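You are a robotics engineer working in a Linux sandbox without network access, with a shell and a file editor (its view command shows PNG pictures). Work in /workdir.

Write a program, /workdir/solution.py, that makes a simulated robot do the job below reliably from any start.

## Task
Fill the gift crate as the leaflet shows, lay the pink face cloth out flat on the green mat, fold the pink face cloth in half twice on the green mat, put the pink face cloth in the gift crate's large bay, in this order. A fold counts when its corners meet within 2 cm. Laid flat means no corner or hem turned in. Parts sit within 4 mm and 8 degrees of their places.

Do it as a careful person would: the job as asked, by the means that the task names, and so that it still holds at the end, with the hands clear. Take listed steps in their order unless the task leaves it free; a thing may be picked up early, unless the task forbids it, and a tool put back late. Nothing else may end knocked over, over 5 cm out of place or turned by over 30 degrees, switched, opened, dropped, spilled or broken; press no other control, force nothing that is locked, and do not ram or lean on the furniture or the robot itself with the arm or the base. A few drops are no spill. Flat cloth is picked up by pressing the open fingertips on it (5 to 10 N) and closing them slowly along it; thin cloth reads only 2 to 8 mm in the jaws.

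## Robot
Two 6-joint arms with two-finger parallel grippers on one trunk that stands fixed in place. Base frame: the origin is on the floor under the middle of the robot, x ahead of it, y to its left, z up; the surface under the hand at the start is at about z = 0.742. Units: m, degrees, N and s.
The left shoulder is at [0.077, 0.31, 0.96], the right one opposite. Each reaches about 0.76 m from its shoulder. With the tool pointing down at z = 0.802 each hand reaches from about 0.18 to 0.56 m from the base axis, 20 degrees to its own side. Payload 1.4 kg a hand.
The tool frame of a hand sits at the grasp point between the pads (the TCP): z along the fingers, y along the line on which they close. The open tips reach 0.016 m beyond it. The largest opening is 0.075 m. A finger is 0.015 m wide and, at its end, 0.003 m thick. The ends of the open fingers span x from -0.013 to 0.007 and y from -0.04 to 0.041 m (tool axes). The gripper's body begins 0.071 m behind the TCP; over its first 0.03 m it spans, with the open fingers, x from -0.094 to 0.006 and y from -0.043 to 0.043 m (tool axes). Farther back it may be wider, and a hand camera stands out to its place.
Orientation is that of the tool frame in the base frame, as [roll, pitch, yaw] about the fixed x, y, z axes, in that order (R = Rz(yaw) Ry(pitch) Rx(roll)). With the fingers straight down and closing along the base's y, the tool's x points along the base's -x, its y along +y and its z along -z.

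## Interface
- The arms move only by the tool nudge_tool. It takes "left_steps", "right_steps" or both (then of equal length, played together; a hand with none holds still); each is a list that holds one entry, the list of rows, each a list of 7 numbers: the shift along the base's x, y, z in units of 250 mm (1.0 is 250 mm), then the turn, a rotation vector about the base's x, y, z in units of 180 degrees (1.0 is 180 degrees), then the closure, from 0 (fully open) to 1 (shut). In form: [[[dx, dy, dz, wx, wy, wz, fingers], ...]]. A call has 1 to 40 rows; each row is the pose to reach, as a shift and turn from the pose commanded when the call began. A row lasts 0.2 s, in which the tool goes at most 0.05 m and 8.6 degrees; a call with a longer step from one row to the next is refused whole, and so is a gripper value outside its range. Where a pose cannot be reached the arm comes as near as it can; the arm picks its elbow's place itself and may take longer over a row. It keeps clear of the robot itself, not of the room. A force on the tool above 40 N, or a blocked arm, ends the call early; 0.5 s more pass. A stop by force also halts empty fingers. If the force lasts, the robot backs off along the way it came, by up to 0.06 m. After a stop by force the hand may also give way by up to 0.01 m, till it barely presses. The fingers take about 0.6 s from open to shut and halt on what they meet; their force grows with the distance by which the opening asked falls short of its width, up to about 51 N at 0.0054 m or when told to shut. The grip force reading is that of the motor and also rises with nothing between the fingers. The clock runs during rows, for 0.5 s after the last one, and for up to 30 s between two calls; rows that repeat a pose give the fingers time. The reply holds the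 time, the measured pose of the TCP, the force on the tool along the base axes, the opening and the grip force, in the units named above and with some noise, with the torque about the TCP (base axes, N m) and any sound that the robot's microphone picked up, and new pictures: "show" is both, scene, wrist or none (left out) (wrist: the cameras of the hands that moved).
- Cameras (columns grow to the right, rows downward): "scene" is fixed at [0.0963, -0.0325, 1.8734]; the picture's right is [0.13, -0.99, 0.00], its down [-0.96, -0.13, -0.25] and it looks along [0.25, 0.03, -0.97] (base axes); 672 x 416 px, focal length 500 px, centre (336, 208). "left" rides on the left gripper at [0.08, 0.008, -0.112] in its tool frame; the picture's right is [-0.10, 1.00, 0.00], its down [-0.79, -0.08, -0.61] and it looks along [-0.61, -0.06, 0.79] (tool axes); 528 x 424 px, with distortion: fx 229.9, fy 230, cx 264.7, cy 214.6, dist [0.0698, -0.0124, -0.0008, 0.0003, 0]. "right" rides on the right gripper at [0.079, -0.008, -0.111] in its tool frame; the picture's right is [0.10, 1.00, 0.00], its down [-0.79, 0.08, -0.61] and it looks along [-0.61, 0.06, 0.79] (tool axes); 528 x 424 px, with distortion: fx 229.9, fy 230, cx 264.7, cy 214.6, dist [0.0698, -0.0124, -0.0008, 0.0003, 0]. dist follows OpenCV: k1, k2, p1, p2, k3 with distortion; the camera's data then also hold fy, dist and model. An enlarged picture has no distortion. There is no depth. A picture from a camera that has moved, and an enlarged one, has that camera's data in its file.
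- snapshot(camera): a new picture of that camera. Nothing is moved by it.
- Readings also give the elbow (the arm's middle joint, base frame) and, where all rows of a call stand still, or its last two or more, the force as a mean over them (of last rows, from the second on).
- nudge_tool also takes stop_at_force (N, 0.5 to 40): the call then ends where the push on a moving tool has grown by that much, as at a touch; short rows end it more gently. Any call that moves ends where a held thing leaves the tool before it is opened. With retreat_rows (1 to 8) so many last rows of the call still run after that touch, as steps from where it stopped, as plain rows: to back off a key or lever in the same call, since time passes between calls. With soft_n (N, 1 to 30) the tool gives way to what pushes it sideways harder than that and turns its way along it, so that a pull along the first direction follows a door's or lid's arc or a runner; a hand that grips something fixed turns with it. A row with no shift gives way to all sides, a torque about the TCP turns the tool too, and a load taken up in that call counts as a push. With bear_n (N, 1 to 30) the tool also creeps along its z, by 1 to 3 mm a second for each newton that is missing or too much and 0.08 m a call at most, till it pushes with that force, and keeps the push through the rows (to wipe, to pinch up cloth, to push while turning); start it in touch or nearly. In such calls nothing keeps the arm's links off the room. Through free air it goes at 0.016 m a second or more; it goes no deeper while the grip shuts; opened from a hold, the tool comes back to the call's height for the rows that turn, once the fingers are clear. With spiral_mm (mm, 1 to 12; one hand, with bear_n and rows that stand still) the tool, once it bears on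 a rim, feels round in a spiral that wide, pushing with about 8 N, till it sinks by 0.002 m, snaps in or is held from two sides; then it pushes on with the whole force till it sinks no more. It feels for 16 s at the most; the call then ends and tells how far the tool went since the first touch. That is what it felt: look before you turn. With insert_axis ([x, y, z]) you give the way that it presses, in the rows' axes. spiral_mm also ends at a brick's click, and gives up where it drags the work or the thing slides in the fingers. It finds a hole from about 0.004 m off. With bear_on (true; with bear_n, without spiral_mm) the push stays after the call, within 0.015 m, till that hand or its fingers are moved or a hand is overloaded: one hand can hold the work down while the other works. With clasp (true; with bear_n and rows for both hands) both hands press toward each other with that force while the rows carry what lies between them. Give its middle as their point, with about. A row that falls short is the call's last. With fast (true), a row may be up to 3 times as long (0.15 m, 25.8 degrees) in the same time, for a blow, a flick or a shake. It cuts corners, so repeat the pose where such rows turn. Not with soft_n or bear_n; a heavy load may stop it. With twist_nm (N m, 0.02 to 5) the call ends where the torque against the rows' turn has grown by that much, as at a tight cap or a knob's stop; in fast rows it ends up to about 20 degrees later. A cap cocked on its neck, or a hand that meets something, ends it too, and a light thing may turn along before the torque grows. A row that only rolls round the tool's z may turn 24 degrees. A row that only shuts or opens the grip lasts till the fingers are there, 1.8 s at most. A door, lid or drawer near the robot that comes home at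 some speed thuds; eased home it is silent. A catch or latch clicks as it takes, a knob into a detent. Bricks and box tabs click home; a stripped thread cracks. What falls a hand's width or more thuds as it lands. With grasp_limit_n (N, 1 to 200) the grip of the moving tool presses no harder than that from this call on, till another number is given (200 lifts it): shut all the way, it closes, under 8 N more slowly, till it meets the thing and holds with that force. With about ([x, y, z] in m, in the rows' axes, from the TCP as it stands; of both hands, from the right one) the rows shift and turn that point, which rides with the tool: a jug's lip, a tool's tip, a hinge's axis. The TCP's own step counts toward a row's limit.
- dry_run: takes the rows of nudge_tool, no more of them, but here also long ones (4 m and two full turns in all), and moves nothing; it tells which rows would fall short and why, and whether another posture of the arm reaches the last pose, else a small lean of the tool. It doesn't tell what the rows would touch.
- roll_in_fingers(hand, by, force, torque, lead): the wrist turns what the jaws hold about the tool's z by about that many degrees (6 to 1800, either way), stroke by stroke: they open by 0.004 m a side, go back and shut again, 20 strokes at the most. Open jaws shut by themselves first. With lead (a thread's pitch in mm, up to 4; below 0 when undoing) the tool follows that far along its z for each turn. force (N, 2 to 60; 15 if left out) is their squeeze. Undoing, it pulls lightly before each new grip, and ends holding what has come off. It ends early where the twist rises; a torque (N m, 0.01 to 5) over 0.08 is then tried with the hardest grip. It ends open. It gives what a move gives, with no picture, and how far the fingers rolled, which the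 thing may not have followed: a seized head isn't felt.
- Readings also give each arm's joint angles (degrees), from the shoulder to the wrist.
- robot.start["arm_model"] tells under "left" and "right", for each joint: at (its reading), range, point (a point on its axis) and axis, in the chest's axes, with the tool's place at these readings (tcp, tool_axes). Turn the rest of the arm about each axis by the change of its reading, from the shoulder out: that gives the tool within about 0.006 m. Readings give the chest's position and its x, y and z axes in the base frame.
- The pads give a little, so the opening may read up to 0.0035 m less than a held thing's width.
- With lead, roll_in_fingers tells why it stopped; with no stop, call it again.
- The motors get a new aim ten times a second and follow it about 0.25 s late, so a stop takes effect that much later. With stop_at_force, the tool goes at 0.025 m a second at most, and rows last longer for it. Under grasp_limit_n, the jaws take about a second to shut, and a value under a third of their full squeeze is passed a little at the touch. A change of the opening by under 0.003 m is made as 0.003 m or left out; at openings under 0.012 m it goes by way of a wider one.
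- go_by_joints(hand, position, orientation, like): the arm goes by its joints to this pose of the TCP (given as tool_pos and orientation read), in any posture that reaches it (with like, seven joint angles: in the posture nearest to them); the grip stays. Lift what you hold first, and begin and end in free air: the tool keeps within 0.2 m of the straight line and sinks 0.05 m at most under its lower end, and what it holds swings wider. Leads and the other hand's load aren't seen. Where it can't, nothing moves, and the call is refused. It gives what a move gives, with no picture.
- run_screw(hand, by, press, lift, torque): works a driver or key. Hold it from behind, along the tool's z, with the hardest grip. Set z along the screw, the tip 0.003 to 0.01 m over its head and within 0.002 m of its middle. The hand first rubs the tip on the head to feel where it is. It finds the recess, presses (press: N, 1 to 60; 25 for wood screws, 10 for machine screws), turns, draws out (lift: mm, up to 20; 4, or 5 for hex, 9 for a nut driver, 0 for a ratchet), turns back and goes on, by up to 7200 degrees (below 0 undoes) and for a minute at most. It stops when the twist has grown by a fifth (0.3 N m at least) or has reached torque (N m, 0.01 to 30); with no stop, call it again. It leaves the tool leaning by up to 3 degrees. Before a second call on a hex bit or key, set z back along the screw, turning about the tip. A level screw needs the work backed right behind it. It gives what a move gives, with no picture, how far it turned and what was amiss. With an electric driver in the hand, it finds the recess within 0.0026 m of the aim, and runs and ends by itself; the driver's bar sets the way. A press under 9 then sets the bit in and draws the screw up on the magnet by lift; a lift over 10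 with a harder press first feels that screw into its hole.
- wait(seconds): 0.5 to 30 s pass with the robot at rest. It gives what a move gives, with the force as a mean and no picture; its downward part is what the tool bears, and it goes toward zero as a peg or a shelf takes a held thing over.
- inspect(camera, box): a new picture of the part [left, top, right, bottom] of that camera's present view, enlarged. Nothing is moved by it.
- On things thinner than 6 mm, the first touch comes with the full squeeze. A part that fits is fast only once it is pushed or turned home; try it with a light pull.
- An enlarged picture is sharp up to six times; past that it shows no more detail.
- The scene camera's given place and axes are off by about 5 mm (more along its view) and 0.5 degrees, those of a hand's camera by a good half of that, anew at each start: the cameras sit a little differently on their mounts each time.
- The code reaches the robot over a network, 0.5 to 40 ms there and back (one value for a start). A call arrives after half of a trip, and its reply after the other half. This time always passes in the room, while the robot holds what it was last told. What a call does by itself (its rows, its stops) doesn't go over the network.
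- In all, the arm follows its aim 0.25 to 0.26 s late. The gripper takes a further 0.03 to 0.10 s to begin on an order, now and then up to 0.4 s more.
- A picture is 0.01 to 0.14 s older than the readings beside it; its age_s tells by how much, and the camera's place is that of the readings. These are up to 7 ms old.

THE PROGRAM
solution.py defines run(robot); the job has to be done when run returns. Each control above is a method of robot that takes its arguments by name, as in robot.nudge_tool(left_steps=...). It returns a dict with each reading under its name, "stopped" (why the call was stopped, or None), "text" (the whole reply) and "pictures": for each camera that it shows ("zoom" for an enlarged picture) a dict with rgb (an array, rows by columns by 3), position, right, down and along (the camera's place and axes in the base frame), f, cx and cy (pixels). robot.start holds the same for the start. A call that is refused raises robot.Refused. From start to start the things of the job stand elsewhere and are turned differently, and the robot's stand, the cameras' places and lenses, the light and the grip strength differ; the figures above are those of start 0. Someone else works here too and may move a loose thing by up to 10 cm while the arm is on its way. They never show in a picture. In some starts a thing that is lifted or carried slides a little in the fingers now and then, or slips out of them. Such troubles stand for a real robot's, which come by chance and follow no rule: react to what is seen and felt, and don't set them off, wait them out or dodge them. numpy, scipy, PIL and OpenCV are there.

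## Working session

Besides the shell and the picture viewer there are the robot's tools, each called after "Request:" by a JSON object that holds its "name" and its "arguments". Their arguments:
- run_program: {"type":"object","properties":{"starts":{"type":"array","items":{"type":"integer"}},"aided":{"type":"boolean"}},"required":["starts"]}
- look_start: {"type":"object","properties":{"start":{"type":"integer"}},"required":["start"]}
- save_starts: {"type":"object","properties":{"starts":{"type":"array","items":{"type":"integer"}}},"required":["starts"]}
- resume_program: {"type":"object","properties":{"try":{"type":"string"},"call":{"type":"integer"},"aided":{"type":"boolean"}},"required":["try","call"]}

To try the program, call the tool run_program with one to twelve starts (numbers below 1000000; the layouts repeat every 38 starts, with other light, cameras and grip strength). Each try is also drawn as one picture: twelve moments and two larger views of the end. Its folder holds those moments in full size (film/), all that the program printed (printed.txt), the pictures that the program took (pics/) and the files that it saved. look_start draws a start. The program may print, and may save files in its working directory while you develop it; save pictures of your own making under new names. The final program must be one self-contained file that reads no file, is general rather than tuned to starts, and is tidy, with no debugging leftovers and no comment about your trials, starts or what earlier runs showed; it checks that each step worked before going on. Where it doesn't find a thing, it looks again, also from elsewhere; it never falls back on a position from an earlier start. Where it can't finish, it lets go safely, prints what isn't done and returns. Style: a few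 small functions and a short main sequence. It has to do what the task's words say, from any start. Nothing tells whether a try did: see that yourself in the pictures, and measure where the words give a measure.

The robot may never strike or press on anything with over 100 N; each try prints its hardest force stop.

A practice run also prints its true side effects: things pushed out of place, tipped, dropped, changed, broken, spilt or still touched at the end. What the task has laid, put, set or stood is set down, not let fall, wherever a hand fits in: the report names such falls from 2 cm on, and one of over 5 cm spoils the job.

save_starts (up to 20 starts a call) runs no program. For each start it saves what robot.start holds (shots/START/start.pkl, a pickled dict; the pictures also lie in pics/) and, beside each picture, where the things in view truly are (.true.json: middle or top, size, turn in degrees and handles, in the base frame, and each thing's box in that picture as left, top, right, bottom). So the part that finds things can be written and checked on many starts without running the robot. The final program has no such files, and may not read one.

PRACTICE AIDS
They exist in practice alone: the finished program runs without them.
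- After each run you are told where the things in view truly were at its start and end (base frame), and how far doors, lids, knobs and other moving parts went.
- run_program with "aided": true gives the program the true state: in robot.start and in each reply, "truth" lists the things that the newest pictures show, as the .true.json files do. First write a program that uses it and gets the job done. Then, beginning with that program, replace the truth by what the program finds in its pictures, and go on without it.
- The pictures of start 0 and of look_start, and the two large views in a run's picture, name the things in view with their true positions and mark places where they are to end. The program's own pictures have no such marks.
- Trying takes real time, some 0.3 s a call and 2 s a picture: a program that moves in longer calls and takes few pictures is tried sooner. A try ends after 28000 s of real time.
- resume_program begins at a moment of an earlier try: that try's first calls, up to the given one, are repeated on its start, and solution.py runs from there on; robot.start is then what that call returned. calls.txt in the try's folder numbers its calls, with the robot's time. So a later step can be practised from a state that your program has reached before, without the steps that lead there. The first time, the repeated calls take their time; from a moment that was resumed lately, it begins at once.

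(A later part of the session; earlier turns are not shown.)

```bash
cd /workdir && cat src/f_bench.py src/g_parts.py
```

```text
# ---------------------------------------------------------------- what is known of the table

STANDING = np.array([0.007, 0.007, 0.0015, 0.7, 0.7, 5])  # doubts about a pose: m along and degrees about its axes
LOOSE, FIXED = np.array([0.003, 0.003, 0.003, 3, 3, 3]), np.array([0.0002, 0.0002, 0.0002, 0.1, 0.1, 0.1])


class Bench:
    """The crate, the parts, and the free room that the latest pictures show between other things."""

    def __init__(self, rig):
        self.rig, self.parts, self.crate = rig, leaflet_parts(), None
        self.seated, self.maps = [], []

    def others(self, part):
        return [other for other in self.parts if other is not part and other.position is not None]

    def apart_from(self, view, part):
        """A view without the other parts that may hide this one."""
        far = np.inf if part is None or part.position is None else length(part.position - view.position) + 0.03
        return view.without([piece for other in self.others(part) for piece in other.pieces
                             if length(other.position - view.position) < far and not (
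                                 other in self.seated and part is not None and part.place[2] > other.place[2])])

    def room_map(self, view):
        """A view in which each pixel tells how far it is from anything that is neither table, mat, hand nor part."""
        view = self.apart_from(view, None)
        ground = np.uint8(is_ground(view.tint(cv2.GaussianBlur(view.rgb, (0, 0), 1.0))) > 0.3)
        ground = cv2.morphologyEx(ground | view.hidden, cv2.MORPH_OPEN, disc(view.f / 60))
        return replace(view, rgb=cv2.distanceTransform(ground, cv2.DIST_L2, 3) - cv2.distanceTransform(1 - ground, cv2.DIST_L2, 3))

    def room(self, points, part):
        """How far these points are at least from everything but this part, which may lie in a hollow of the cloth."""
        seen, z = np.full(points.shape[:-1], -np.inf), points[..., 2]
        for view in self.maps:
            pixels, depth = view.project(points), (points - view.position) @ view.axes[:, 2]
            seen = np.where(view.shows(pixels), np.maximum(seen, view.sample(view.rgb, pixels) * depth / view.f), seen)
        hollow = part.heights.min() + 0.4 * (length((points - part.middle)[..., :2]) - part.size[0] / 2 - 0.01)
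        top = np.where(self.rig.off_mat(points) < 0, np.minimum(hollow, SAFE_Z - 0.03), SAFE_Z - 0.01)
        room = np.maximum(np.where(np.isinf(seen), 0.012, seen), np.minimum(z - top, self.rig.off_leaflets(points)))
        local = ((points - self.crate.position) @ self.crate.axes)[..., :2]
        in_crate = np.where(local[..., 0] < INSERT_EDGE, 3 * (z - INSERT_Z + 0.006),
                            np.maximum(z - RIM_Z, (BAY_SIZE / 2 - abs(local - BAY)).min(-1)))
        beside = self.crate.beyond(points) if self.crate.beyond(part.middle) > 0 else -1
        room = np.where(self.crate.beyond(points) < 0.02, np.maximum(in_crate, beside), room)
        return np.min([room] + [other.distance(points) for other in self.others(part)], 0)

    def survey(self, wanted, attempt=0):
        """Look round for the crate and these parts, by each hand's camera and the fixed one."""
        rig, views = self.rig, []
        lane = at([rig.on_mat(x, y) for x in (-0.15, 0.05, 0.3) for y in (0.15, 0.36)] + [rig.on_mat(-0.1, 0)], MAT_Z)
        middle = at([rig.on_mat(x, y) for x in (-0.17, 0.15) for y in (0.15, -0.2, -0.42)], MAT_Z)
        for arm, points, count in ((rig.left, lane, 4), (rig.right, middle, 3)):
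            rig.park(rig.other(arm))
            views += [rig.look(arm.name) for _ in tour(rig, arm, points, count, apart=35 + 10 * attempt)]
        views.append(rig.look("scene", np.r_[lane, middle]))
        for part in wanted:
            part.position = None
        for part in wanted:
            spot(part, [self.apart_from(view, part) for view in views], rig.on_mat(0.05, 0.05), 0.48)
        self.crate = spot_crate([self.apart_from(view, None) for view in views[-4:]], rig.on_mat(0, -0.2), 0.5) or self.crate
        for part in wanted:
            if part.position is None:
                self.identify(part, views, rig.mat, 0.7)
        self.maps = [self.room_map(view) for view in views]

    def look_round(self, place, size):
        way = self.rig.nearer(place).outward(place)
        return look_along(self.rig, block((size, size), TABLE_Z, 0.82, place[:2]), [way - 50, way + 50])

    def identify(self, part, views, around, radius):
        """Find a part however it lies: by its colour in these views, then by its outline from near by."""
        for place in colour_spots(part, [self.apart_from(view, part) for view in views], around, radius):
            near = [self.apart_from(view, part) for view in self.look_round(place, 0.11)[1]]
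            found = pose_near(part, near, place)
            note_found(self.rig, part, place, views, near)
            if found:
                return

    def search(self, part, around):
        """Look for a part that has fallen or been moved near this place."""
        part.position = None
        self.identify(part, self.look_round(around, 0.2)[0] or [self.rig.look("scene")], around, 0.35)

    def refit(self, view, part, spread=STANDING):
        """Correct a part's pose by a view. Returns whether it is there."""
        view = self.apart_from(view, part)
        found, fit = fit_part(view, part, spread)
        part.fit = fit
        if is_shown(view, found, fit):
            part.position, part.axes = found.position, found.axes
            return True
        return False

    def has_left(self, view, part, spread):
        """Whether a part's outline, its foot aside, lies clearly better elsewhere than within this doubt."""
        view, foot = self.apart_from(view, part), 0.011 * (part.place[2] < INSERT_Z)
        (here, near), (there, free) = (fit_part(view, part, doubt, foot) for doubt in (spread, LOOSE))
        part.fit = near
        note(self.rig, f'  left? {near.score:.2f} {free.score:.2f} {mm(there.position - here.position)} {np.degrees(rotvec(there.axes @ here.axes.T)).round(1)}', view, here)
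        apart = length(there.middle - here.middle) + 0.025 * length(rotvec(there.axes @ here.axes.T))
        return near.share < 0.4 or (free.score > near.score + 0.15 and apart > 0.0015)

    def refit_crate(self, view, shift=0.004):
        """Correct the crate's pose by a view, and with it that of the parts in it. Returns whether it is there."""
        guess = Crate(self.crate.position, level(self.crate.axes))
        crate, fit = guess.fitted(self.apart_from(view, None), (shift, shift, 0.002, 0.7, 0.7, 300 * shift))
        self.fit = fit
        if fit.met.sum() < 50 or fit.share < 0.6:
            return False
        self.crate = crate
        for part in self.seated:
            part.position, part.axes = crate.place(part.place), crate.axes
        return True

    def shows_seated(self, view, part):
        """Whether a view shows a part in its place in the crate."""
        self.refit_crate(view)
        part.position, part.axes = self.crate.place(part.place), self.crate.axes
        return not self.has_left(view, part, (0.001, 0.001, 0.0007, 0.5, 0.5, 1))

    def find_crate(self, view):
        """Find the crate in a view, where it was or near there. Returns whether it was found."""
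        if self.refit_crate(view, 0.003) or self.refit_crate(view, 0.02):
            return True
        self.crate = spot_crate([view, self.rig.look("scene")], self.crate.position, 0.35) or self.crate
        return self.refit_crate(view, 0.01)


# ---------------------------------------------------------------- planning how to move a part

PAD = np.array([-0.002, 0.0, 0.008])  # the middle of the finger pads, in tool axes
ROOMY = 0.018
LEANS = (-40, -33, -22, -10, 0, 10, 20, 30, 38, 45, 50, 54, 58)


@dataclass
class Grasp:
    """A tool's pose in a part's frame, and the opening with which it comes and goes."""
    offset: np.ndarray
    turn: np.ndarray
    opening: float

    def on(self, position, axes):
        return position + axes @ self.offset, axes @ self.turn


@dataclass
class Setting:
    """How a held part is set down: on what place, with the jaws along what yaw, and tipped how far about them."""
    place: np.ndarray
    yaw: float
    tip: float = 0.0
    toll: float = 0.0

    def pose(self, part, grasp):
        axes = spin(self.yaw) @ tipped(self.tip) @ spin(-bearing(grasp.turn[:, 1]))
        return self.place - at(axes[:, 2] * part.size[2] / 2, (np.concatenate(part.shape) @ axes[2]).min()), axes


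@dataclass
class Plan:
    """How a hand takes a part, where it sets it down, and how much room (m) that leaves."""
    score: float
    arm: Arm
    goal: Goal = None
    setting: Setting = None


def grasps(part, leans):
    """Ways to take a part, cheapest first: the cost, and the hand as its fingers begin to close."""
    found, bottom, square = [], part.heights.min(), bearing(part.axes[:, 2 if part.is_lying else 1])
    for lean, spare in itertools.product(leans, (0.024, 0.013)):
        opening, ways = min(part.size[0] + spare, OPEN), [(0, 180), [0], [0], [0]]
        if part.is_round and not part.is_lying:
            ways = [np.arange(0, 360, 15 if lean < 45 else 7.5), [0], [0], [0] if lean < 45 else [0, -0.006]]
        elif part.is_round:
            ways[1:3] = (0, -15, 15, -30, 30)[:5 if spare > 0.02 else 3], (0, -15, 15)
        elif not part.is_lying and len(leans) > 1 and opening == OPEN:
            ways[1:] = (0, -12, 12, -22, 22), (0, -12, 12), (0, -0.02, 0.02)
        for yaw, askew, roll, along in itertools.product(*ways):
            ahead = at(heading(square + yaw), 0)
            turn = spin(askew) @ rot(np.radians(roll) * ahead) @ fingers_down(square + yaw, lean)
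            tool = part.along(part.grip) + along * ahead - turn @ PAD
            tool[2] = max(tool[2], bottom + 0.004 - (np.concatenate(both_fingers(FINGER_EDGE, opening)) @ turn[2]).min())
            cost = (1e-4 * abs(lean) + 2e-4 * abs(askew) + 5e-4 * abs(roll) + 0.2 * (0.024 - spare)
                    + (0.7 if part.is_round else 0.1) * abs(along) + 0.04 * abs(turn[:2, 1] @ part.axes[:2, 2]) * (not part.is_lying))
            found.append((cost, Goal(tool, turn, opening)))
    return sorted(found, key=lambda way: way[0])


def as_held(part, tool, turn, opening):
    """The grasp that comes of shutting the jaws at this pose: they turn the part square to them and centre it."""
    jaws, own, grip = turn[:, 1], part.axes[:, 2 if part.is_round else 0], part.along(part.grip)
    along = (own @ jaws) * jaws
    axes = towards(own, own - along if part.is_round else along) @ part.axes
    foot = grip + ((tool - grip) @ jaws) * jaws - part.grip * axes[:, 2]
    return Grasp((tool - foot) @ axes, axes.T @ turn, opening)


def ease(bench, arm, part, tool, turn, opening):
    """The room (m) that a hand has at a part in this pose, less tolls for nearing the joints' limits and for failures."""
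    if arm.slack(tool, turn) < -8:
        return -1.0
    read = bench.rig.reading(arm, tool, turn)
    slack = min(arm.slack(*read), arm.slack(read[0] + 0.04 * UP, read[1]))
    points, radii = hand_points(tool, turn, opening)
    room = min((bench.room(points + np.multiply.outer([0, 0.02, 0.045], UP)[:, None], part) - radii).min(),
               2 * ((points[:, 2] - radii).min() - TABLE_Z) + 0.006, 0.7 * off_stand(*read, opening) + 0.002, ROOMY)
    failures = sum(length(tool - old) < 0.02 and length(rotvec(turn @ old_turn.T)) < 0.3 for old, old_turn in arm.failures)
    return room - 0.0007 * max(9 - slack, 0) - 0.004 * max(-slack, 0) - 1e-5 * abs(arm.inverse(*read)[6]) - 0.012 * failures


def best_setting(bench, arm, part, grasp, settings):
    """The ease of the easiest of these settings for a held part, and that setting."""
    best = (-2.0, None)
    for setting in sorted(settings, key=lambda setting: setting.toll):
        if ROOMY - setting.toll <= best[0]:
            break
        score = ease(bench, arm, part, *grasp.on(*setting.pose(part, grasp)), grasp.opening) - setting.toll
        best = max(best, (score, setting), key=lambda pair: pair[0])
    return best


def best_plan(bench, arm, part, leans, settings):
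    """The easiest way for a hand to take a part with one of these leans, and bring it to one of these settings."""
    best, known = Plan(-1.0, arm), {}
    for cost, goal in grasps(part, leans):
        if ROOMY - cost <= best.score:
            break
        taking = ease(bench, arm, part, goal.position, goal.turn, goal.opening)
        if taking - cost > max(best.score, -0.05):
            held = as_held(part, goal.position, goal.turn, goal.opening)
            key = tuple(np.rint(np.r_[held.turn[2] / 0.06, held.offset @ held.turn / 0.004, held.opening / 0.001]))
            if key not in known:
                known[key] = best_setting(bench, arm, part, held, settings)
            setting_down, setting = known[key]
            score = min(taking, setting_down) - cost + 0.2 * (max(taking, setting_down) - ROOMY)
            if score > best.score:
                best = Plan(score, arm, goal, setting)
    return best


def relay_places(bench, part):
    """Level, free places that both hands reach, away from the table's edge, the roomiest first."""
    rig = bench.rig
    points = grid(np.array([0.4, 0.0]), 0.3, 0.015).reshape(-1, 2)
    beyond = rig.off_mat(points)
    points = at(points, np.where(beyond < 0, MAT_Z, TABLE_Z))
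    right, left = (length(points[:, :2] - arm.base[:2]) for arm in (rig.right, rig.left))
    score = (np.minimum(bench.room(points + 0.004 * UP, part), max(part.size[:2]) / 2 + 0.03)
             - 0.15 * np.maximum(left - 0.45, 0) - np.maximum(right - 0.45, 0) - 0.5 * np.maximum(0.25 - points[:, 0], 0)
             - 0.06 * np.maximum(rig.mat[0] - 0.06 - points[:, 0], 0) - 0.001 * (left + right)
             - (abs(beyond) < max(part.size[:2]) / 2 + 0.004) - (bench.crate.beyond(points) < 0.05))
    places = []
    for i in np.argsort(-score)[:150]:
        if score[i] > score.max() - 0.02 and all(length(points[i] - place) > 0.04 for place in places):
            places.append(points[i])
    return places[:4]


def relay_settings(bench, part, on_side):
    """Ways to set a part down on the table, upright or else on its side, with tolls for what makes the next grasp hard."""
    def hardship(arms, place, yaws, lean, opening):
        return ROOMY - max(ease(bench, arm, part, place, fingers_down(yaw, lean), opening) for arm in arms for yaw in yaws)

    rig, settings = bench.rig, []
    for (rank, place), yaw in itertools.product(enumerate(relay_places(bench, part)), np.arange(0, 360, 15)):
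        toll = 0 if part.is_round else hardship([rig.right], place + 0.025 * UP, (yaw + 90, yaw - 90), 0, OPEN)
        settings.append(Setting(place, yaw, 0, 0.001 * rank + toll))
        if on_side:
            toll = 0.012 + hardship(rig.arms, place + (part.size[1] / 2 + 0.009) * UP, [yaw + 90], 42, part.size[0] + 0.013)
            settings += [Setting(place, yaw, 90, toll), Setting(place, yaw + 180, -90, toll)]
    return settings


def relay_plan(bench, part, relayed=False):
    """How a hand brings a part to a better place on the table. One that lies there already is stood up."""
    best, settings = Plan(-1.0, None), relay_settings(bench, part, part.axes[2, 2] < (-0.7 if relayed else 0.7))
    for arm in sorted(bench.rig.arms, key=lambda arm: arm.distance(part.middle)):
        if best.score < 0.008:
            best = max(best, best_plan(bench, arm, part, LEANS, settings), key=lambda plan: plan.score)
    return best


def crate_plan(bench, part):
    """How the right hand puts a part in its place."""
    if part.axes[2, 2] < 0.99:
        return Plan(-1.0, None)
    yaws = bearing(bench.crate.axes[:, 0]) + np.arange(0, 360, 15 if part.is_round else 180)
    return best_plan(bench, bench.rig.right, part, [0], [Setting(bench.crate.place(part.place), yaw) for yaw in yaws])


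# ---------------------------------------------------------------- filling the crate

class Lost(Exception):
    """A part has left the fingers, or is not where it was."""


def lower(rig, arm, depth, force=5):
    """Go straight down till the hand meets something."""
    end = arm.position - depth * UP
    for limit in (force, 2 * force):
        start = arm.position[2]
        stopped = rig.shift(arm, end - arm.position, stop_at_force=limit)
        if not stopped or arm.position[2] - end[2] < 0.004 or start - arm.position[2] < 0.001:
            break


def holds(arm, part):
    return arm.opening == 0 and abs(arm.gap - part.size[0] + 0.002) < 0.006


def let_go(rig, arm, part, opening):
    rig.fingers(arm, opening, rows=3)
    rig.shift(arm, max(part.heights.max() + 0.04 - rig.pose(arm)[0][2], 0.04) * UP)


def take(bench, part, plan):
    """Pick a part up. Returns how it sits in the hand, or None if it was missed."""
    rig, arm, goal, before = bench.rig, plan.arm, plan.goal, replace(part)
    rise = (part.heights.max() + 0.048 - goal.position[2]) * UP
    rig.park(rig.other(arm))
    rig.travel(arm, goal.position + rise, goal.turn, goal.opening)
    view = rig.look(arm.name)
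    there = bench.refit(view, part)
    note(rig, f'hover {there} {mm(part.middle - before.middle)}', view, part)
    if not there or length(part.middle - before.middle) > 0.015:
        raise Lost
    turned = rot(UP * rotvec(part.axes @ before.axes.T) * (part.is_lying or not part.is_round))
    tool, turn = part.middle + turned @ (goal.position - before.middle), turned @ goal.turn
    rig.settle({arm: Goal(tool + rise - 0.025 * UP, turn)}, 0.002)
    rig.go(arm, tool, turn, stop_at_force=8)
    if rig.pose(arm)[0][2] - tool[2] > 0.004:
        lower(rig, arm, rig.pose(arm)[0][2] - tool[2], 8)
    off = rig.pose(arm)[0] - tool
    if off[2] < 0.007 and length(off[:2]) < 0.008:
        rig.fingers(arm, 0, rows=4)
    note(rig, f'down {mm(off)} gap {arm.gap:.4f}')
    if holds(arm, part):
        return as_held(part, *rig.pose(arm), goal.opening)
    arm.failures.append((tool, turn))
    let_go(rig, arm, part, goal.opening)
    return None


def in_hand(rig, arm, part, grasp):
    """Take a held part's pose from the hand's."""
    tool, turn = rig.pose(arm)
    part.axes = turn @ grasp.turn.T
    part.position = tool - part.axes @ grasp.offset


def look_at_held(bench, arm, part, grasp, enlarged=False):
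    """A view of a held part, which gets the pose that this grasp gives it."""
    in_hand(bench.rig, arm, part, grasp)
    frame = block(np.add(part.size[:2], 0.03), 0, part.size[2]) @ part.axes.T + part.position
    view = bench.rig.look(arm.name, frame if enlarged else None)
    if not holds(arm, part):
        raise Lost
    in_hand(bench.rig, arm, part, grasp)
    return view


def measured_hold(bench, arm, part, grasp):
    """The grasp as an enlarged picture shows it."""
    view = bench.apart_from(look_at_held(bench, arm, part, grasp, enlarged=True), part)
    found, fit = fit_part(view, part, LOOSE * ([1, 1, 1, 0.05, 0.05, 0.05] if part.is_round else 1))
    for spread in (LOOSE, 3 * LOOSE):
        slid, better = fit_part(view, part, spread) if fit.score < 0.85 else (found, fit)
        if better.score > fit.score + 0.12:
            found, fit = slid, better
    if is_shown(view, found, fit):
        part.position, part.axes = found.position, found.axes
    tool, turn = bench.rig.pose(arm)
    new = Grasp(part.axes.T @ (tool - part.position), part.axes.T @ turn, grasp.opening)
    part.fit = fit
    note(bench.rig, f'held {mm(new.offset - grasp.offset)} {np.degrees(rotvec(new.turn @ grasp.turn.T)).round(1)}', view, part)
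    return new


def carry(bench, arm, part, grasp, position, axes):
    """Take a held part over everything on the table to this pose."""
    in_hand(bench.rig, arm, part, grasp)
    hang = max(lowest(*grasp.on(one.position, one.axes)) - one.heights.min()
               for one in (part, replace(part, position=position, axes=axes)))
    bench.rig.travel(arm, *grasp.on(position, axes), floor=SAFE_Z + max(hang, 0), speed=0.18)


def stand(bench, arm, part, grasp, setting=None):
    """Set a held part down on the table: so, or where the hand does not get there, in another way."""
    rig = bench.rig
    for _ in range(3):
        setting = setting or best_setting(bench, arm, part, grasp, relay_settings(bench, part, True))[1]
        position, axes = setting.pose(part, grasp)
        carry(bench, arm, part, grasp, position + 0.03 * UP, axes)
        grasp = measured_hold(bench, arm, part, grasp)
        position, axes = setting.pose(part, grasp)
        tool, turn = grasp.on(position + 0.01 * UP, axes)
        rig.settle({arm: Goal(tool, turn)}, 0.002)
        if length(rig.pose(arm)[0] - tool) < 0.007:
            break
        arm.failures.append(grasp.on(position, axes))
        setting = None
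    lower(rig, arm, rig.pose(arm)[0][2] - tool[2] + 0.015)
    in_hand(rig, arm, part, grasp)
    part.position, part.axes = at(part.position, position[2]), towards(part.axes[:, 2], axes[:, 2]) @ part.axes
    note(rig, f'stood {(rig.pose(arm)[0][2] - tool[2] + 0.01) * 1000:.1f}', None, part)
    let_go(rig, arm, part, grasp.opening)


def free_hand(bench, arm, part):
    """Open a hand, after setting down by touch what it may still hold."""
    rig = bench.rig
    if arm.opening == 0 and arm.gap > 0.008:
        place = relay_places(bench, part)[0]
        turn = spin(arm.outward(place) - arm.outward(arm.position)) @ rig.pose(arm)[1]
        rig.travel(arm, place + 0.13 * UP, turn, floor=SAFE_Z + 0.05)
        lower(rig, arm, 0.13 - TIP)
        part.position = place
        rig.fingers(arm, OPEN, rows=3)
    rig.shift(arm, 0.05 * UP)


def aim(bench, arm, part, grasp):
    """Look at a held part over its place. Returns its way there, or None if it has slid in the fingers."""
    view = look_at_held(bench, arm, part, grasp)
    if not bench.find_crate(view):
        return None
    way = bench.crate.place(part.place) - part.position
    note(bench.rig, f' aim {mm(way)} crate {bench.fit.met.sum()} {bench.fit.share:.2f} z {bench.crate.position[2]:.4f} f {arm.force.round(0)}', None, None)
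    return None if bench.has_left(view, part, FIXED) else way


def lower_in(bench, arm, part, grasp, yaw):
    """Lower a held part into its place, correcting by sight on the way down. Returns whether it is home."""
    rig, depth = bench.rig, max(INSERT_Z - part.place[2], 0)
    for height in (0.02, 0.006, 0.003, 0.003, 0.003, 0.003):
        axes = bench.crate.axes @ spin(yaw) if height > 0.003 else part.axes
        tool, turn = grasp.on(bench.crate.place(part.place) + (depth + height) * UP, axes)
        rig.move({arm: [Goal(tool + max(height, 0.005) * UP, turn), Goal(tool)]}, 0.1,
                 **({"stop_at_force": 12} if height < 0.02 else {}))
        way = aim(bench, arm, part, grasp)
        if way is None:
            return False
        if -way[2] < depth + 0.007 and length(way[:2]) < (0.0007 if depth else 0.0015):
            break
    for _ in range(3):
        before = way[2]
        rig.shift(arm, way * [0.5, 0.5, 1] - 0.001 * UP, stop_at_force=10)
        way = aim(bench, arm, part, grasp)
        if way is None or way[2] > -0.001 or way[2] < before + 0.001:
            break
    return way is not None and way[2] > -0.0055 and length(way[:2]) < 0.003


def insert(bench, arm, part, grasp, setting):
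    """Put a held part in its place in the crate, or if it does not go in, back on the table."""
    yaw = setting.yaw - bearing(grasp.turn[:, 1]) - bearing(bench.crate.axes[:, 0])
    yaw = yaw if part.is_round else 180 * round(yaw / 180)
    for _ in range(4):
        carry(bench, arm, part, grasp, bench.crate.place(part.place + [0.09, 0, 0.05]), bench.crate.axes @ spin(yaw))
        found = bench.find_crate(look_at_held(bench, arm, part, grasp))
        grasp = measured_hold(bench, arm, part, grasp)
        if found and lower_in(bench, arm, part, grasp, yaw):
            let_go(bench.rig, arm, part, min(grasp.opening, part.size[0] + 0.01))
            if not bench.shows_seated(bench.rig.look(arm.name), part):
                raise Lost
            bench.seated.append(part)
            return
    stand(bench, arm, part, grasp)


def make_room_at_crate(bench):
    """Where the crate stands too close to the robot for the hand to fit in between, ease it a little farther off."""
    rig, arm, moved = bench.rig, bench.rig.right, 0.0
    for _ in range(3):
        turn = bench.crate.axes @ fingers_down(-90)
        lack = 0.006 - off_stand(*rig.reading(arm, bench.crate.place(at(POCKET, 0.78)), turn), 0.068)
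        if lack < 0.002 or moved > 0.033:
            return
        before, ahead = bench.crate.position, bench.crate.axes[:, 0]
        start = bench.crate.place(np.array([0.112, 0, 0.757 + TIP]))
        rig.park(rig.left)
        rig.travel(arm, start + 0.03 * UP, bench.crate.axes @ fingers_down(0), 0.05)
        if not bench.refit_crate(rig.look(arm.name), 0.01):
            return
        push = min(lack + 0.004, 0.038 - moved)
        start = bench.crate.place(np.array([0.112, 0, 0.757 + TIP]))
        rig.go(arm, start, stop_at_force=10)
        rig.go(arm, start + (0.016 + push) * ahead, stop_at_force=15)
        rig.move({arm: [Goal(start + push * ahead), Goal(start + push * ahead + 0.06 * UP - 0.05 * ahead)]}, 0.1)
        bench.crate.position = before + push * ahead
        ok = bench.refit_crate(rig.look(arm.name), 0.01)
        moved += (bench.crate.position - before) @ ahead
        note(rig, f'crate lack {lack:.4f} moved {moved:.4f} {ok}', None, None)


def next_move(bench, part, relayed):
    """The part to move, its plan, and what to do with it: into its place, to a better place, or out of this one's way."""
    direct = crate_plan(bench, part)
    if direct.score > (-0.01 if relayed else 0.004):
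        return part, direct, insert
    plan = relay_plan(bench, part, relayed)
    for other in bench.others(part) if max(plan.score, direct.score) < 0 else []:
        if other not in bench.seated and length(other.position - part.position) < 0.16:
            place, other.position = other.position, None
            gain = relay_plan(bench, part, relayed).score - plan.score
            other.position = place
            if gain > 0.004 and (aside := relay_plan(bench, other)).score > plan.score:
                return other, aside, stand
    return (part, direct, insert) if direct.score > plan.score else (part, plan, stand)


def move_part(bench, part, plan, set_down):
    """Carry out a plan. Returns whether it held; a part that is lost on the way is looked for."""
    note_plan(bench, part, plan)
    if plan.goal is None:
        raise Trouble(f"the {part.name} is out of reach")
    try:
        grasp = take(bench, part, plan)
        if grasp:
            set_down(bench, plan.arm, part, grasp, plan.setting)
        return grasp is not None
    except Lost:
        note(bench.rig, 'LOST', None, part)
        free_hand(bench, plan.arm, part)
        bench.search(part, part.position)
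        return False


def fill_crate(bench):
    """Put each part that is not yet in its place there, in the leaflet's order."""
    for part in bench.parts:
        relayed = False
        for attempt in range(12):
            if part.position is None:
                bench.survey([other for other in bench.parts if other not in bench.seated], attempt % 3)
            elif part not in bench.seated:
                moved, *how = next_move(bench, part, relayed)
                relayed = move_part(bench, moved, *how) and moved is part
        if part not in bench.seated:
            raise Trouble(f"the {part.name} is not in its place")


def find_things(bench):
    """Find the mat, the crate and the parts."""
    find_mat(bench.rig)
    bench.rig.look("scene")
    for attempt in range(3):
        bench.survey(bench.parts, attempt)
        if bench.crate:
            make_room_at_crate(bench)
            return
    raise Trouble("the crate was not found")


def check_crate(bench):
    """Find the crate again, and put back any part that no view shows in its place."""
    rig = bench.rig
    for _ in range(2):
        before = bench.crate
        views = look_along(rig, before.place(block(CRATE_SIZE, RIM_Z, 0.82)), [bearing(before.axes[:, 0])])[1]
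        if not any(map(bench.find_crate, views)):
            raise Trouble("the crate was not found")
        if length(bench.crate.position - before.position) < 0.02:
            break
    for part in bench.seated[::-1]:
        covered = any(length(other.place[:2] - part.place[:2]) < 0.01 and other.place[2] > part.place[2] for other in bench.seated)
        if not covered and not any(bench.shows_seated(view, part) for view in views):
            note(rig, 'UNSEATED ' + part.name)
            bench.seated.remove(part)
            part.position = None
    fill_crate(bench)
```

```bash
cd /workdir && wc -l src/*.py && cat mk.sh && cat src/i_fold.py
```

```text
   105 src/a_geometry.py
   223 src/b_view.py
   169 src/c_arm.py
   344 src/d_rig.py
   298 src/e_things.py
   128 src/f_bench.py
   447 src/g_parts.py
   152 src/h_cloth.py
   278 src/i_fold.py
    70 src/j_main.py
  2214 total
#!/bin/bash
cd /workdir; cat src/*.py > solution.py; for f in "$@"; do cat dev/$f.py >> solution.py; done; python3 -m py_compile solution.py && python3 tmp/lint.py solution.py && echo built


# ---------------------------------------------------------------- handling the cloth

@dataclass
class Pinch:
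    """Where a hand sets its open fingers down. Given an outward way, only the finger on that side moves, and the
    hand rolls by up to scoop degrees to keep it on the mat."""
    goal: Goal
    outward: np.ndarray = field(default_factory=lambda: np.zeros(2))
    scoop: float = 0.0


def tips_of(rig, arm):
    position, turn = rig.pose(arm)
    return position + TIP * turn[:, 2]


def tips_ease(bench, arm, goal):
    """The room (m) that a hand has at this goal, up to what is enough; a degree to a joint's limit counts as 1 mm."""
    rig = bench.rig
    if arm.slack(goal.position, goal.turn) < -12:
        return 0.001 * arm.slack(goal.position, goal.turn)
    read = rig.reading(arm, goal.position, goal.turn)
    points, radii = hand_points(goal.position, goal.turn, 0.05)
    off_crate = bench.crate.beyond(points)
    free = np.maximum(points[:, 2] - 0.812, 0.045 - np.minimum(rig.off_mat(points), off_crate))
    walls = np.maximum(abs(off_crate + CRATE_WALL / 2) - CRATE_WALL / 2, points[:, 2] - RIM_Z)
    room = np.min([free, walls, rig.off_leaflets(points) + 0.008] + [part.distance(points) for part in bench.seated], 0) - radii
    return min(room.min(), off_stand(*read, 0.05), 0.001 * arm.slack(*read), 0.006)


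def best_goal(bench, arm, tips, yaw, lean, askew=30, roll=np.zeros(3)):
    """A goal for the fingertips with about this yaw, lean and roll, as reach and room allow, and a score for it."""
    best = (-1.0, None)
    ways = itertools.product(np.arange(-askew, askew + 1, 7.5), np.arange(-10, 46, 5), np.linspace(1, 0, 1 + int(10 * length(roll))))
    for cost, turned, leaning, part in sorted((3e-5 * abs(t) + 6e-5 * abs(l - lean) + 0.003 * (1 - p), t, l, p) for t, l, p in ways):
        if 0.006 - cost <= best[0]:
            break
        turn = rot(part * roll) @ fingers_down(yaw + turned, leaning)
        goal = Goal(tips - TIP * turn[:, 2], turn)
        best = max(best, (tips_ease(bench, arm, goal) - cost, goal), key=lambda pair: pair[0])
    return best


def roll_of(turn):
    """By how many degrees the jaws are out of level."""
    return np.degrees(np.arcsin(abs(turn[2, 1])))


def dip(outward, scoop, gap=0.0):
    """The roll, of up to scoop degrees, that sets the outer fingertip lower than the inner one by four pressed layers."""
    return min(np.arcsin(0.011 / max(gap, 0.011)), np.radians(scoop)) * np.cross(UP, at(outward, 0))


def finger_rows(arm, outward, opening, count, scoop=0.0):
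    """Rows that bring the fingers to an opening while the inner one stays where it is."""
    inner = np.sign(arm.turn[:2, 1] @ outward) * np.array([0, -0.5, 0])
    still, rows = arm.position + arm.turn @ (inner * arm.gap + TIP * UP), []
    for gap in np.linspace(arm.gap, opening, count):
        turn = rot(dip(outward, scoop, gap) - dip(outward, scoop, arm.gap)) @ arm.turn
        rows.append((still - turn @ (inner * gap + TIP * UP), turn, gap))
    return in_steps({arm: rows}, 0.04, 0.14)[arm]


def pinch(rig, cloth, pinches, opening, layers=1, gaps=(0.0015, 0.011)):
    """Press the open fingertips on the cloth and shut them. Returns where each hand set down, or None unless all end
    between these gaps."""
    for arm in rig.arms:
        if arm not in pinches:
            rig.park(arm)
    goals = {arm: one.goal for arm, one in pinches.items()}
    for arm, goal in goals.items():
        rig.travel(arm, goal.position + 0.065 * UP, goal.turn, opening, floor=0.8)
    if cloth.has_moved(rig, [rig.look(arm.name) for arm in goals] + [rig.look("scene", at(cloth.outline, MAT_Z))]):
        note(rig, 'cloth has moved')
        return None
    rig.settle({arm: Goal(goal.position + (0.013 + LAYER * layers) * UP, goal.turn) for arm, goal in goals.items()}, 0.002,
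               stop_at_force=15)
    for arm in goals:
        for force in (4, 7):
            if tips_of(rig, arm)[2] > MAT_Z + 0.006 + LAYER * layers:
                rig.shift(arm, (MAT_Z - 0.015 - tips_of(rig, arm)[2]) * UP, stop_at_force=force)
    brief(rig, ' touch', list(goals))
    places = {arm: tips_of(rig, arm)[:2] for arm in goals}
    for _ in range(3):
        rows = {arm: finger_rows(arm, one.outward, 0, 11, one.scoop) for arm, one in pinches.items()}
        if not rig.play({arm: path[:1] * 2 + path for arm, path in rows.items()}, bear_n=7, insert_axis=[0, 0, -1]):
            break
    brief(rig, ' shut', list(goals))
    if all(arm.opening == 0 and gaps[0] < arm.gap < gaps[1] for arm in goals):
        return places
    release(rig, goals)
    return None


def draw(bench, paths):
    """Move the fingertips along paths of stops as best_goal takes them, by hand."""
    bench.rig.move({arm: [best_goal(bench, arm, *stop)[1] for stop in path] for arm, path in paths.items()}, 0.08)
    brief(bench.rig, ' draw', list(paths))


def release(rig, arms, opening=OPEN, ahead=np.zeros(2), brush=0.0):
    """Open the fingers so that only the one ahead moves, brush on that way over the cloth, and lift them."""
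    note(rig, f'roll {[round(roll_of(rig.pose(arm)[1])) for arm in arms]}')
    rig.play({arm: finger_rows(arm, ahead, opening, 10, roll_of(rig.pose(arm)[1])) for arm in arms})
    film(rig, 'open')
    rig.through({arm: [(arm.position + at(brush * ahead, rise), arm.turn, opening) for rise in (0.006, 0.08)] for arm in arms}, 0.08)


def folding_place(rig):
    """Where on the mat the open cloth is best reached: not too near the robot, and a little to one side."""
    wanted = np.array([0.395 - 0.25 * max(abs(rig.mat[1]) - 0.15, 0), 0.07 if rig.mat[1] > 0 else -0.07])
    return rig.on_mat(*np.clip((wanted - rig.mat) @ spin(rig.mat_yaw)[:2, :2], [-0.025, -0.02], [0.04, 0.045]))


def arms_apart(goals):
    """The room between the two arms with their hands at these goals."""
    bodies = []
    for arm, goal in goals.items():
        points, radii = hand_points(goal.position, goal.turn)
        elbow, wrist = (line[0] for line in arm.forward(arm.inverse(goal.position, goal.turn))[2][2:4])
        bodies.append((np.r_[points, np.linspace(elbow, wrist, 8)], np.r_[radii, [0.05] * 8]))
    (one, one_radii), (two, two_radii) = bodies
    return (length(one[:, None] - two) - one_radii[:, None] - two_radii).min()


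def corner_grips(bench, cloth, inset):
    """Pinches of two corners that seem to share a side, the most promising first, each pair with the side it faces:
    1 away from the robot, -1 toward it."""
    found = []
    for left, right in itertools.permutations(cloth.bare_corners(), 2):
        across, yaw = length(left.place - right.place), wrap(bearing(left.place - right.place) - 90)
        sides = (cloth.outline - left.place) @ heading(yaw)
        if 0.11 < across < CLOTH + 0.012 and abs(yaw) < 100:
            eases, goals = zip(*(best_goal(bench, arm, at(corner.place + inset * corner.inward, MAT_Z + 0.003), yaw, 20, 45)
                                 for arm, corner in zip(bench.rig.arms, (left, right))))
            goals = dict(zip(bench.rig.arms, goals))
            ease, facing = min(*eases, arms_apart(goals) - 0.03), 1 if sides.mean() < 0 else -1
            score = 2 * (left.score + right.score) + 4 * across - 3 * min(sides.max(), -sides.min()) + 30 * ease - abs(yaw) / 400
            if ease > -0.012:
                found.append((score + 0.1 * facing, facing, {arm: Pinch(goal) for arm, goal in goals.items()}))
    note(bench.rig, 'grips ' + str([(round(float(s), 2), f) for s, f, _ in sorted(found, key=lambda pair: -pair[0])[:4]]))
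    return [grip[1:] for grip in sorted(found, key=lambda grip: -grip[0])]


def shake_out(bench, cloth, misses):
    """Lift the tangled or badly folded cloth by one sheet near a corner till it hangs, and draw it out over the mat."""
    rig, frame = bench.rig, cloth.frame(bench.rig.mat_yaw)
    place = frame[0] + (0.042 + 0.006 * (misses % 3)) * unit(cloth.middle - frame[0])
    ways = [(*best_goal(bench, arm, at(place, MAT_Z + 0.008), rig.mat_yaw, 10, 60), arm) for arm in rig.arms]
    _, goal, arm = max(ways, key=lambda way: way[0] - 0.01 * way[2].distance(place))
    if not pinch(rig, cloth, {arm: Pinch(goal)}, 0.04, 2, (0.0015, 0.005 + 0.0007 * misses)):
        return None
    middle, start = folding_place(rig), tips_of(rig, arm)
    way = heading(rig.mat_yaw + 50 * arm.side)
    stops = [start + 0.1 * UP, at(start, 1.12), at(middle - 0.13 * way, 1.11), at(middle - 0.1 * way, 0.99),
             at(middle + 0.03 * way, 0.85), at(middle + 0.13 * way, 0.768)]
    for leg in (stops[:3], stops[3:]):
        draw(bench, {arm: [(tips, rig.mat_yaw, 20) for tips in leg]})
        film(rig, 'shake')
    release(rig, [arm])
    return rectangle((0.3, 0.3), middle)


def spread(bench, cloth, misses):
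    """Lift the cloth by two corners, and lay it down again with these ahead. Each earlier miss alters the pinch."""
    rig, size = bench.rig, (0.8, 1.0)[misses % 2]
    grips = corner_grips(bench, cloth, 0.032 * size)[misses // 2:]
    if not grips:
        return shake_out(bench, cloth, misses)
    facing, pinches = grips[0]
    if not pinch(rig, cloth, pinches, 0.05 * size):
        return None
    apart = min(length(tips_of(rig, rig.left) - tips_of(rig, rig.right)) + 0.04, CLOTH - 0.065 * size)
    middle, axes = folding_place(rig), spin(rig.mat_yaw)[:2, :2]
    rig.through({arm: [(arm.position + 0.08 * UP, arm.turn, 0)] for arm in rig.arms}, 0.1)
    for stops in ([(0.02, 1.0), (-0.16, 1.01)], [(-0.115, 0.955), (-0.035, 0.87), (0.045, 0.785), (0.065, 0.768), (0.095, 0.766)]):
        draw(bench, {arm: [(at(middle + axes @ [facing * x, arm.side * apart / 2], z), rig.mat_yaw, 10 + 15 * facing)
                           for x, z in stops] for arm in rig.arms})
    release(rig, rig.arms)
    return rectangle((CLOTH + 0.02, CLOTH + 0.02), middle, rig.mat_yaw)


def edge_pinch(bench, arm, edge, outward, depth, opening, yaw, lean, scoop=0.0):
    """A pinch with one finger at this depth from an edge, and the other pushing the edge toward it from outside."""
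    tips = at(edge + (opening / 2 - depth) * outward, MAT_Z + 0.003)
    goal = best_goal(bench, arm, tips, yaw, lean, 15, dip(outward, scoop, opening))[1]
    across = unit(goal.turn[:2, 1]) * np.sign(goal.turn[:2, 1] @ outward)
    goal.position[:2] += opening / 2 * (across - outward)
    return Pinch(goal, across, scoop)


def turn_over(bench, cloth, pinches, opening, layers, start, end, watched, allowance):
    """Pinch an edge and lay it over so that the point start comes onto end. Each hand watches a corner that stays."""
    rig, back = bench.rig, unit(start - end)
    places = pinch(rig, cloth, pinches, opening, layers)
    if not places:
        return False
    firsts, lasts = {arm: tips_of(rig, arm)[:2] for arm in pinches}, {}
    for arm, one in pinches.items():
        held = places[arm] - opening / 2 * one.outward - start
        lasts[arm] = end + held + (allowance - 2 * held @ back) * back
    low = 0.012 + 0.01 * layers
    for leg in ([(0.04, 0.03, 0), (0.2, 0.07, 0), (0.5, 0.09, 0), (0.72, 0.068, 15)], [(0.9, low + 0.012, 35), (1.0, low, 40)]):
        draw(bench, {arm: [(at(firsts[arm] + share * (lasts[arm] - firsts[arm]), MAT_Z + height),
                            bearing(np.cross(at(back, 0), UP) * np.sign(np.cross(at(back, 0), UP) @ -one.goal.turn[:, 0])), 15,
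                            15 * (layers == 1), dip(-back, roll)) for share, height, roll in leg] for arm, one in pinches.items()})
        for arm in pinches if leg[0][0] < 0.5 else []:
            slid = watched[arm].slide(rig.look(arm.name))
            note_slide(rig, arm, watched[arm], slid)
            lasts[arm] += slid
    film(rig, f'fold{layers}')
    release(rig, pinches, 0.05, -back, 0.03)
    return True


def fold_toward_robot(bench, cloth, _misses):
    """Fold the open cloth's far corners onto its near ones, with both hands."""
    rig, corners = bench.rig, cloth.frame(bench.rig.mat_yaw)
    far, near = corners[[1, 2]].mean(0), corners[[0, 3]].mean(0)
    yaw = bearing(far - near)
    pinches = {arm: edge_pinch(bench, arm, corner + 0.014 * heading(yaw - 90 * arm.side), heading(yaw + 15 * arm.side),
                               0.032, 0.04, yaw - 75 * arm.side, 20) for arm, corner in zip(rig.arms, corners[[2, 1]])}
    watched = {arm: Stack(at(corners[[i]], MAT_Z + 0.003), yaw + 135 * arm.side) for arm, i in zip(rig.arms, (3, 0))}
    if not turn_over(bench, cloth, pinches, 0.04, 1, far, near + 0.008 * heading(yaw - 90), watched, -0.006):
        return None
    return (corners + corners[[0, 0, 3, 3]]) / 2


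def fold_to_the_right(bench, cloth, _misses):
    """Fold the halved cloth's left pair of corners onto its right one, with the hand that reaches both better."""
    (right, left), corners = cloth.stacks, cloth.frame(bench.rig.mat_yaw)
    outward = unit(left.corners[0, :2] - right.corners[0, :2])
    yaw = bearing(outward) - 90
    edge = left.corners[0, :2] + 0.045 * heading(yaw)
    arm = min(bench.rig.arms, key=lambda arm: max(arm.distance(edge), arm.distance(edge - 0.22 * outward)))
    one = edge_pinch(bench, arm, edge, outward, 0.039, 0.046, yaw, 10, 4)
    if not turn_over(bench, cloth, {arm: one}, 0.046, 2, left.middle, right.middle, {arm: right}, -0.003):
        return None
    return (corners + corners[[0, 1, 1, 0]]) / 2


def put_in_bay(bench, cloth, _misses):
    """Take the folded cloth by its open edge, and lay it in the crate's large bay."""
    rig, arm, crate, corners = bench.rig, bench.rig.right, bench.crate, cloth.frame(bench.rig.mat_yaw)
    outward, ahead = unit(corners[:2].mean(0) - corners[2:].mean(0)), -crate.axes[:2, 1]
    yaw, last_yaw = bearing(outward) + 90, bearing(ahead) + 90
    aside = tune('aside', -0.03, -0.02)
    edge = corners[:2].mean(0) + aside * heading(yaw)
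    way = [crate.place(at(BAY + [aside, y], z))
           for y, z in [(0.03, 0.89 - aside), (0.03, 0.84), (0.018, 0.8), (-0.003, 0.772), (-0.012, 0.759)]]
    scoop = min(roll_of(best_goal(bench, arm, tips, turned, 5, 0, dip(side, 30))[1].turn)
                for tips, turned, side in ((at(edge - 0.045 * outward, MAT_Z + 0.011), yaw, outward), (way[-1], last_yaw, ahead)))
    note(rig, f'scoop {scoop:.0f}')
    if not pinch(rig, cloth, {arm: edge_pinch(bench, arm, edge, outward, 0.05, 0.06, yaw, 5, scoop)}, 0.06, 4, (0.0095, 0.02)):
        return None
    start = tips_of(rig, arm)
    lift = [start + 0.04 * UP, start + at(-0.04 * outward, 0.12), at([way[0][0], start[1]], way[0][2])]
    draw(bench, {arm: [(tips, yaw, 5, 0, dip(outward, scoop)) for tips in lift]})
    film(rig, 'hang')
    for leg in (way[:2], way[2:]):
        rig.look(arm.name)
        draw(bench, {arm: [(tips, last_yaw, 5, 0, dip(ahead, scoop)) for tips in leg]})
    film(rig, 'bay')
    release(rig, [arm], 0.055, ahead)
    return rectangle((CLOTH / 2, CLOTH / 2), crate.place(at(BAY, 0))[:2], last_yaw)


def fold_error(rig, cloth, layers):
    """How far apart the corners of the folded cloth are that should meet. They are kept in cloth.stacks."""
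    corners = cloth.frame(rig.mat_yaw)
    sides = length(corners - np.roll(corners, 1, 0))
    if abs(sides - CLOTH / np.array([layers / 2, 2] * 2)).max() > 0.03:
        return CLOTH
    yaw = bearing(corners[3] - corners[0]) - 90
    cloth.stacks = [see_stack(rig, corners[i], yaw + turn, layers) for i, turn in ((0, -135), (3, 135))[:4 // layers]]
    return max(stack.spread for stack in cloth.stacks)
```

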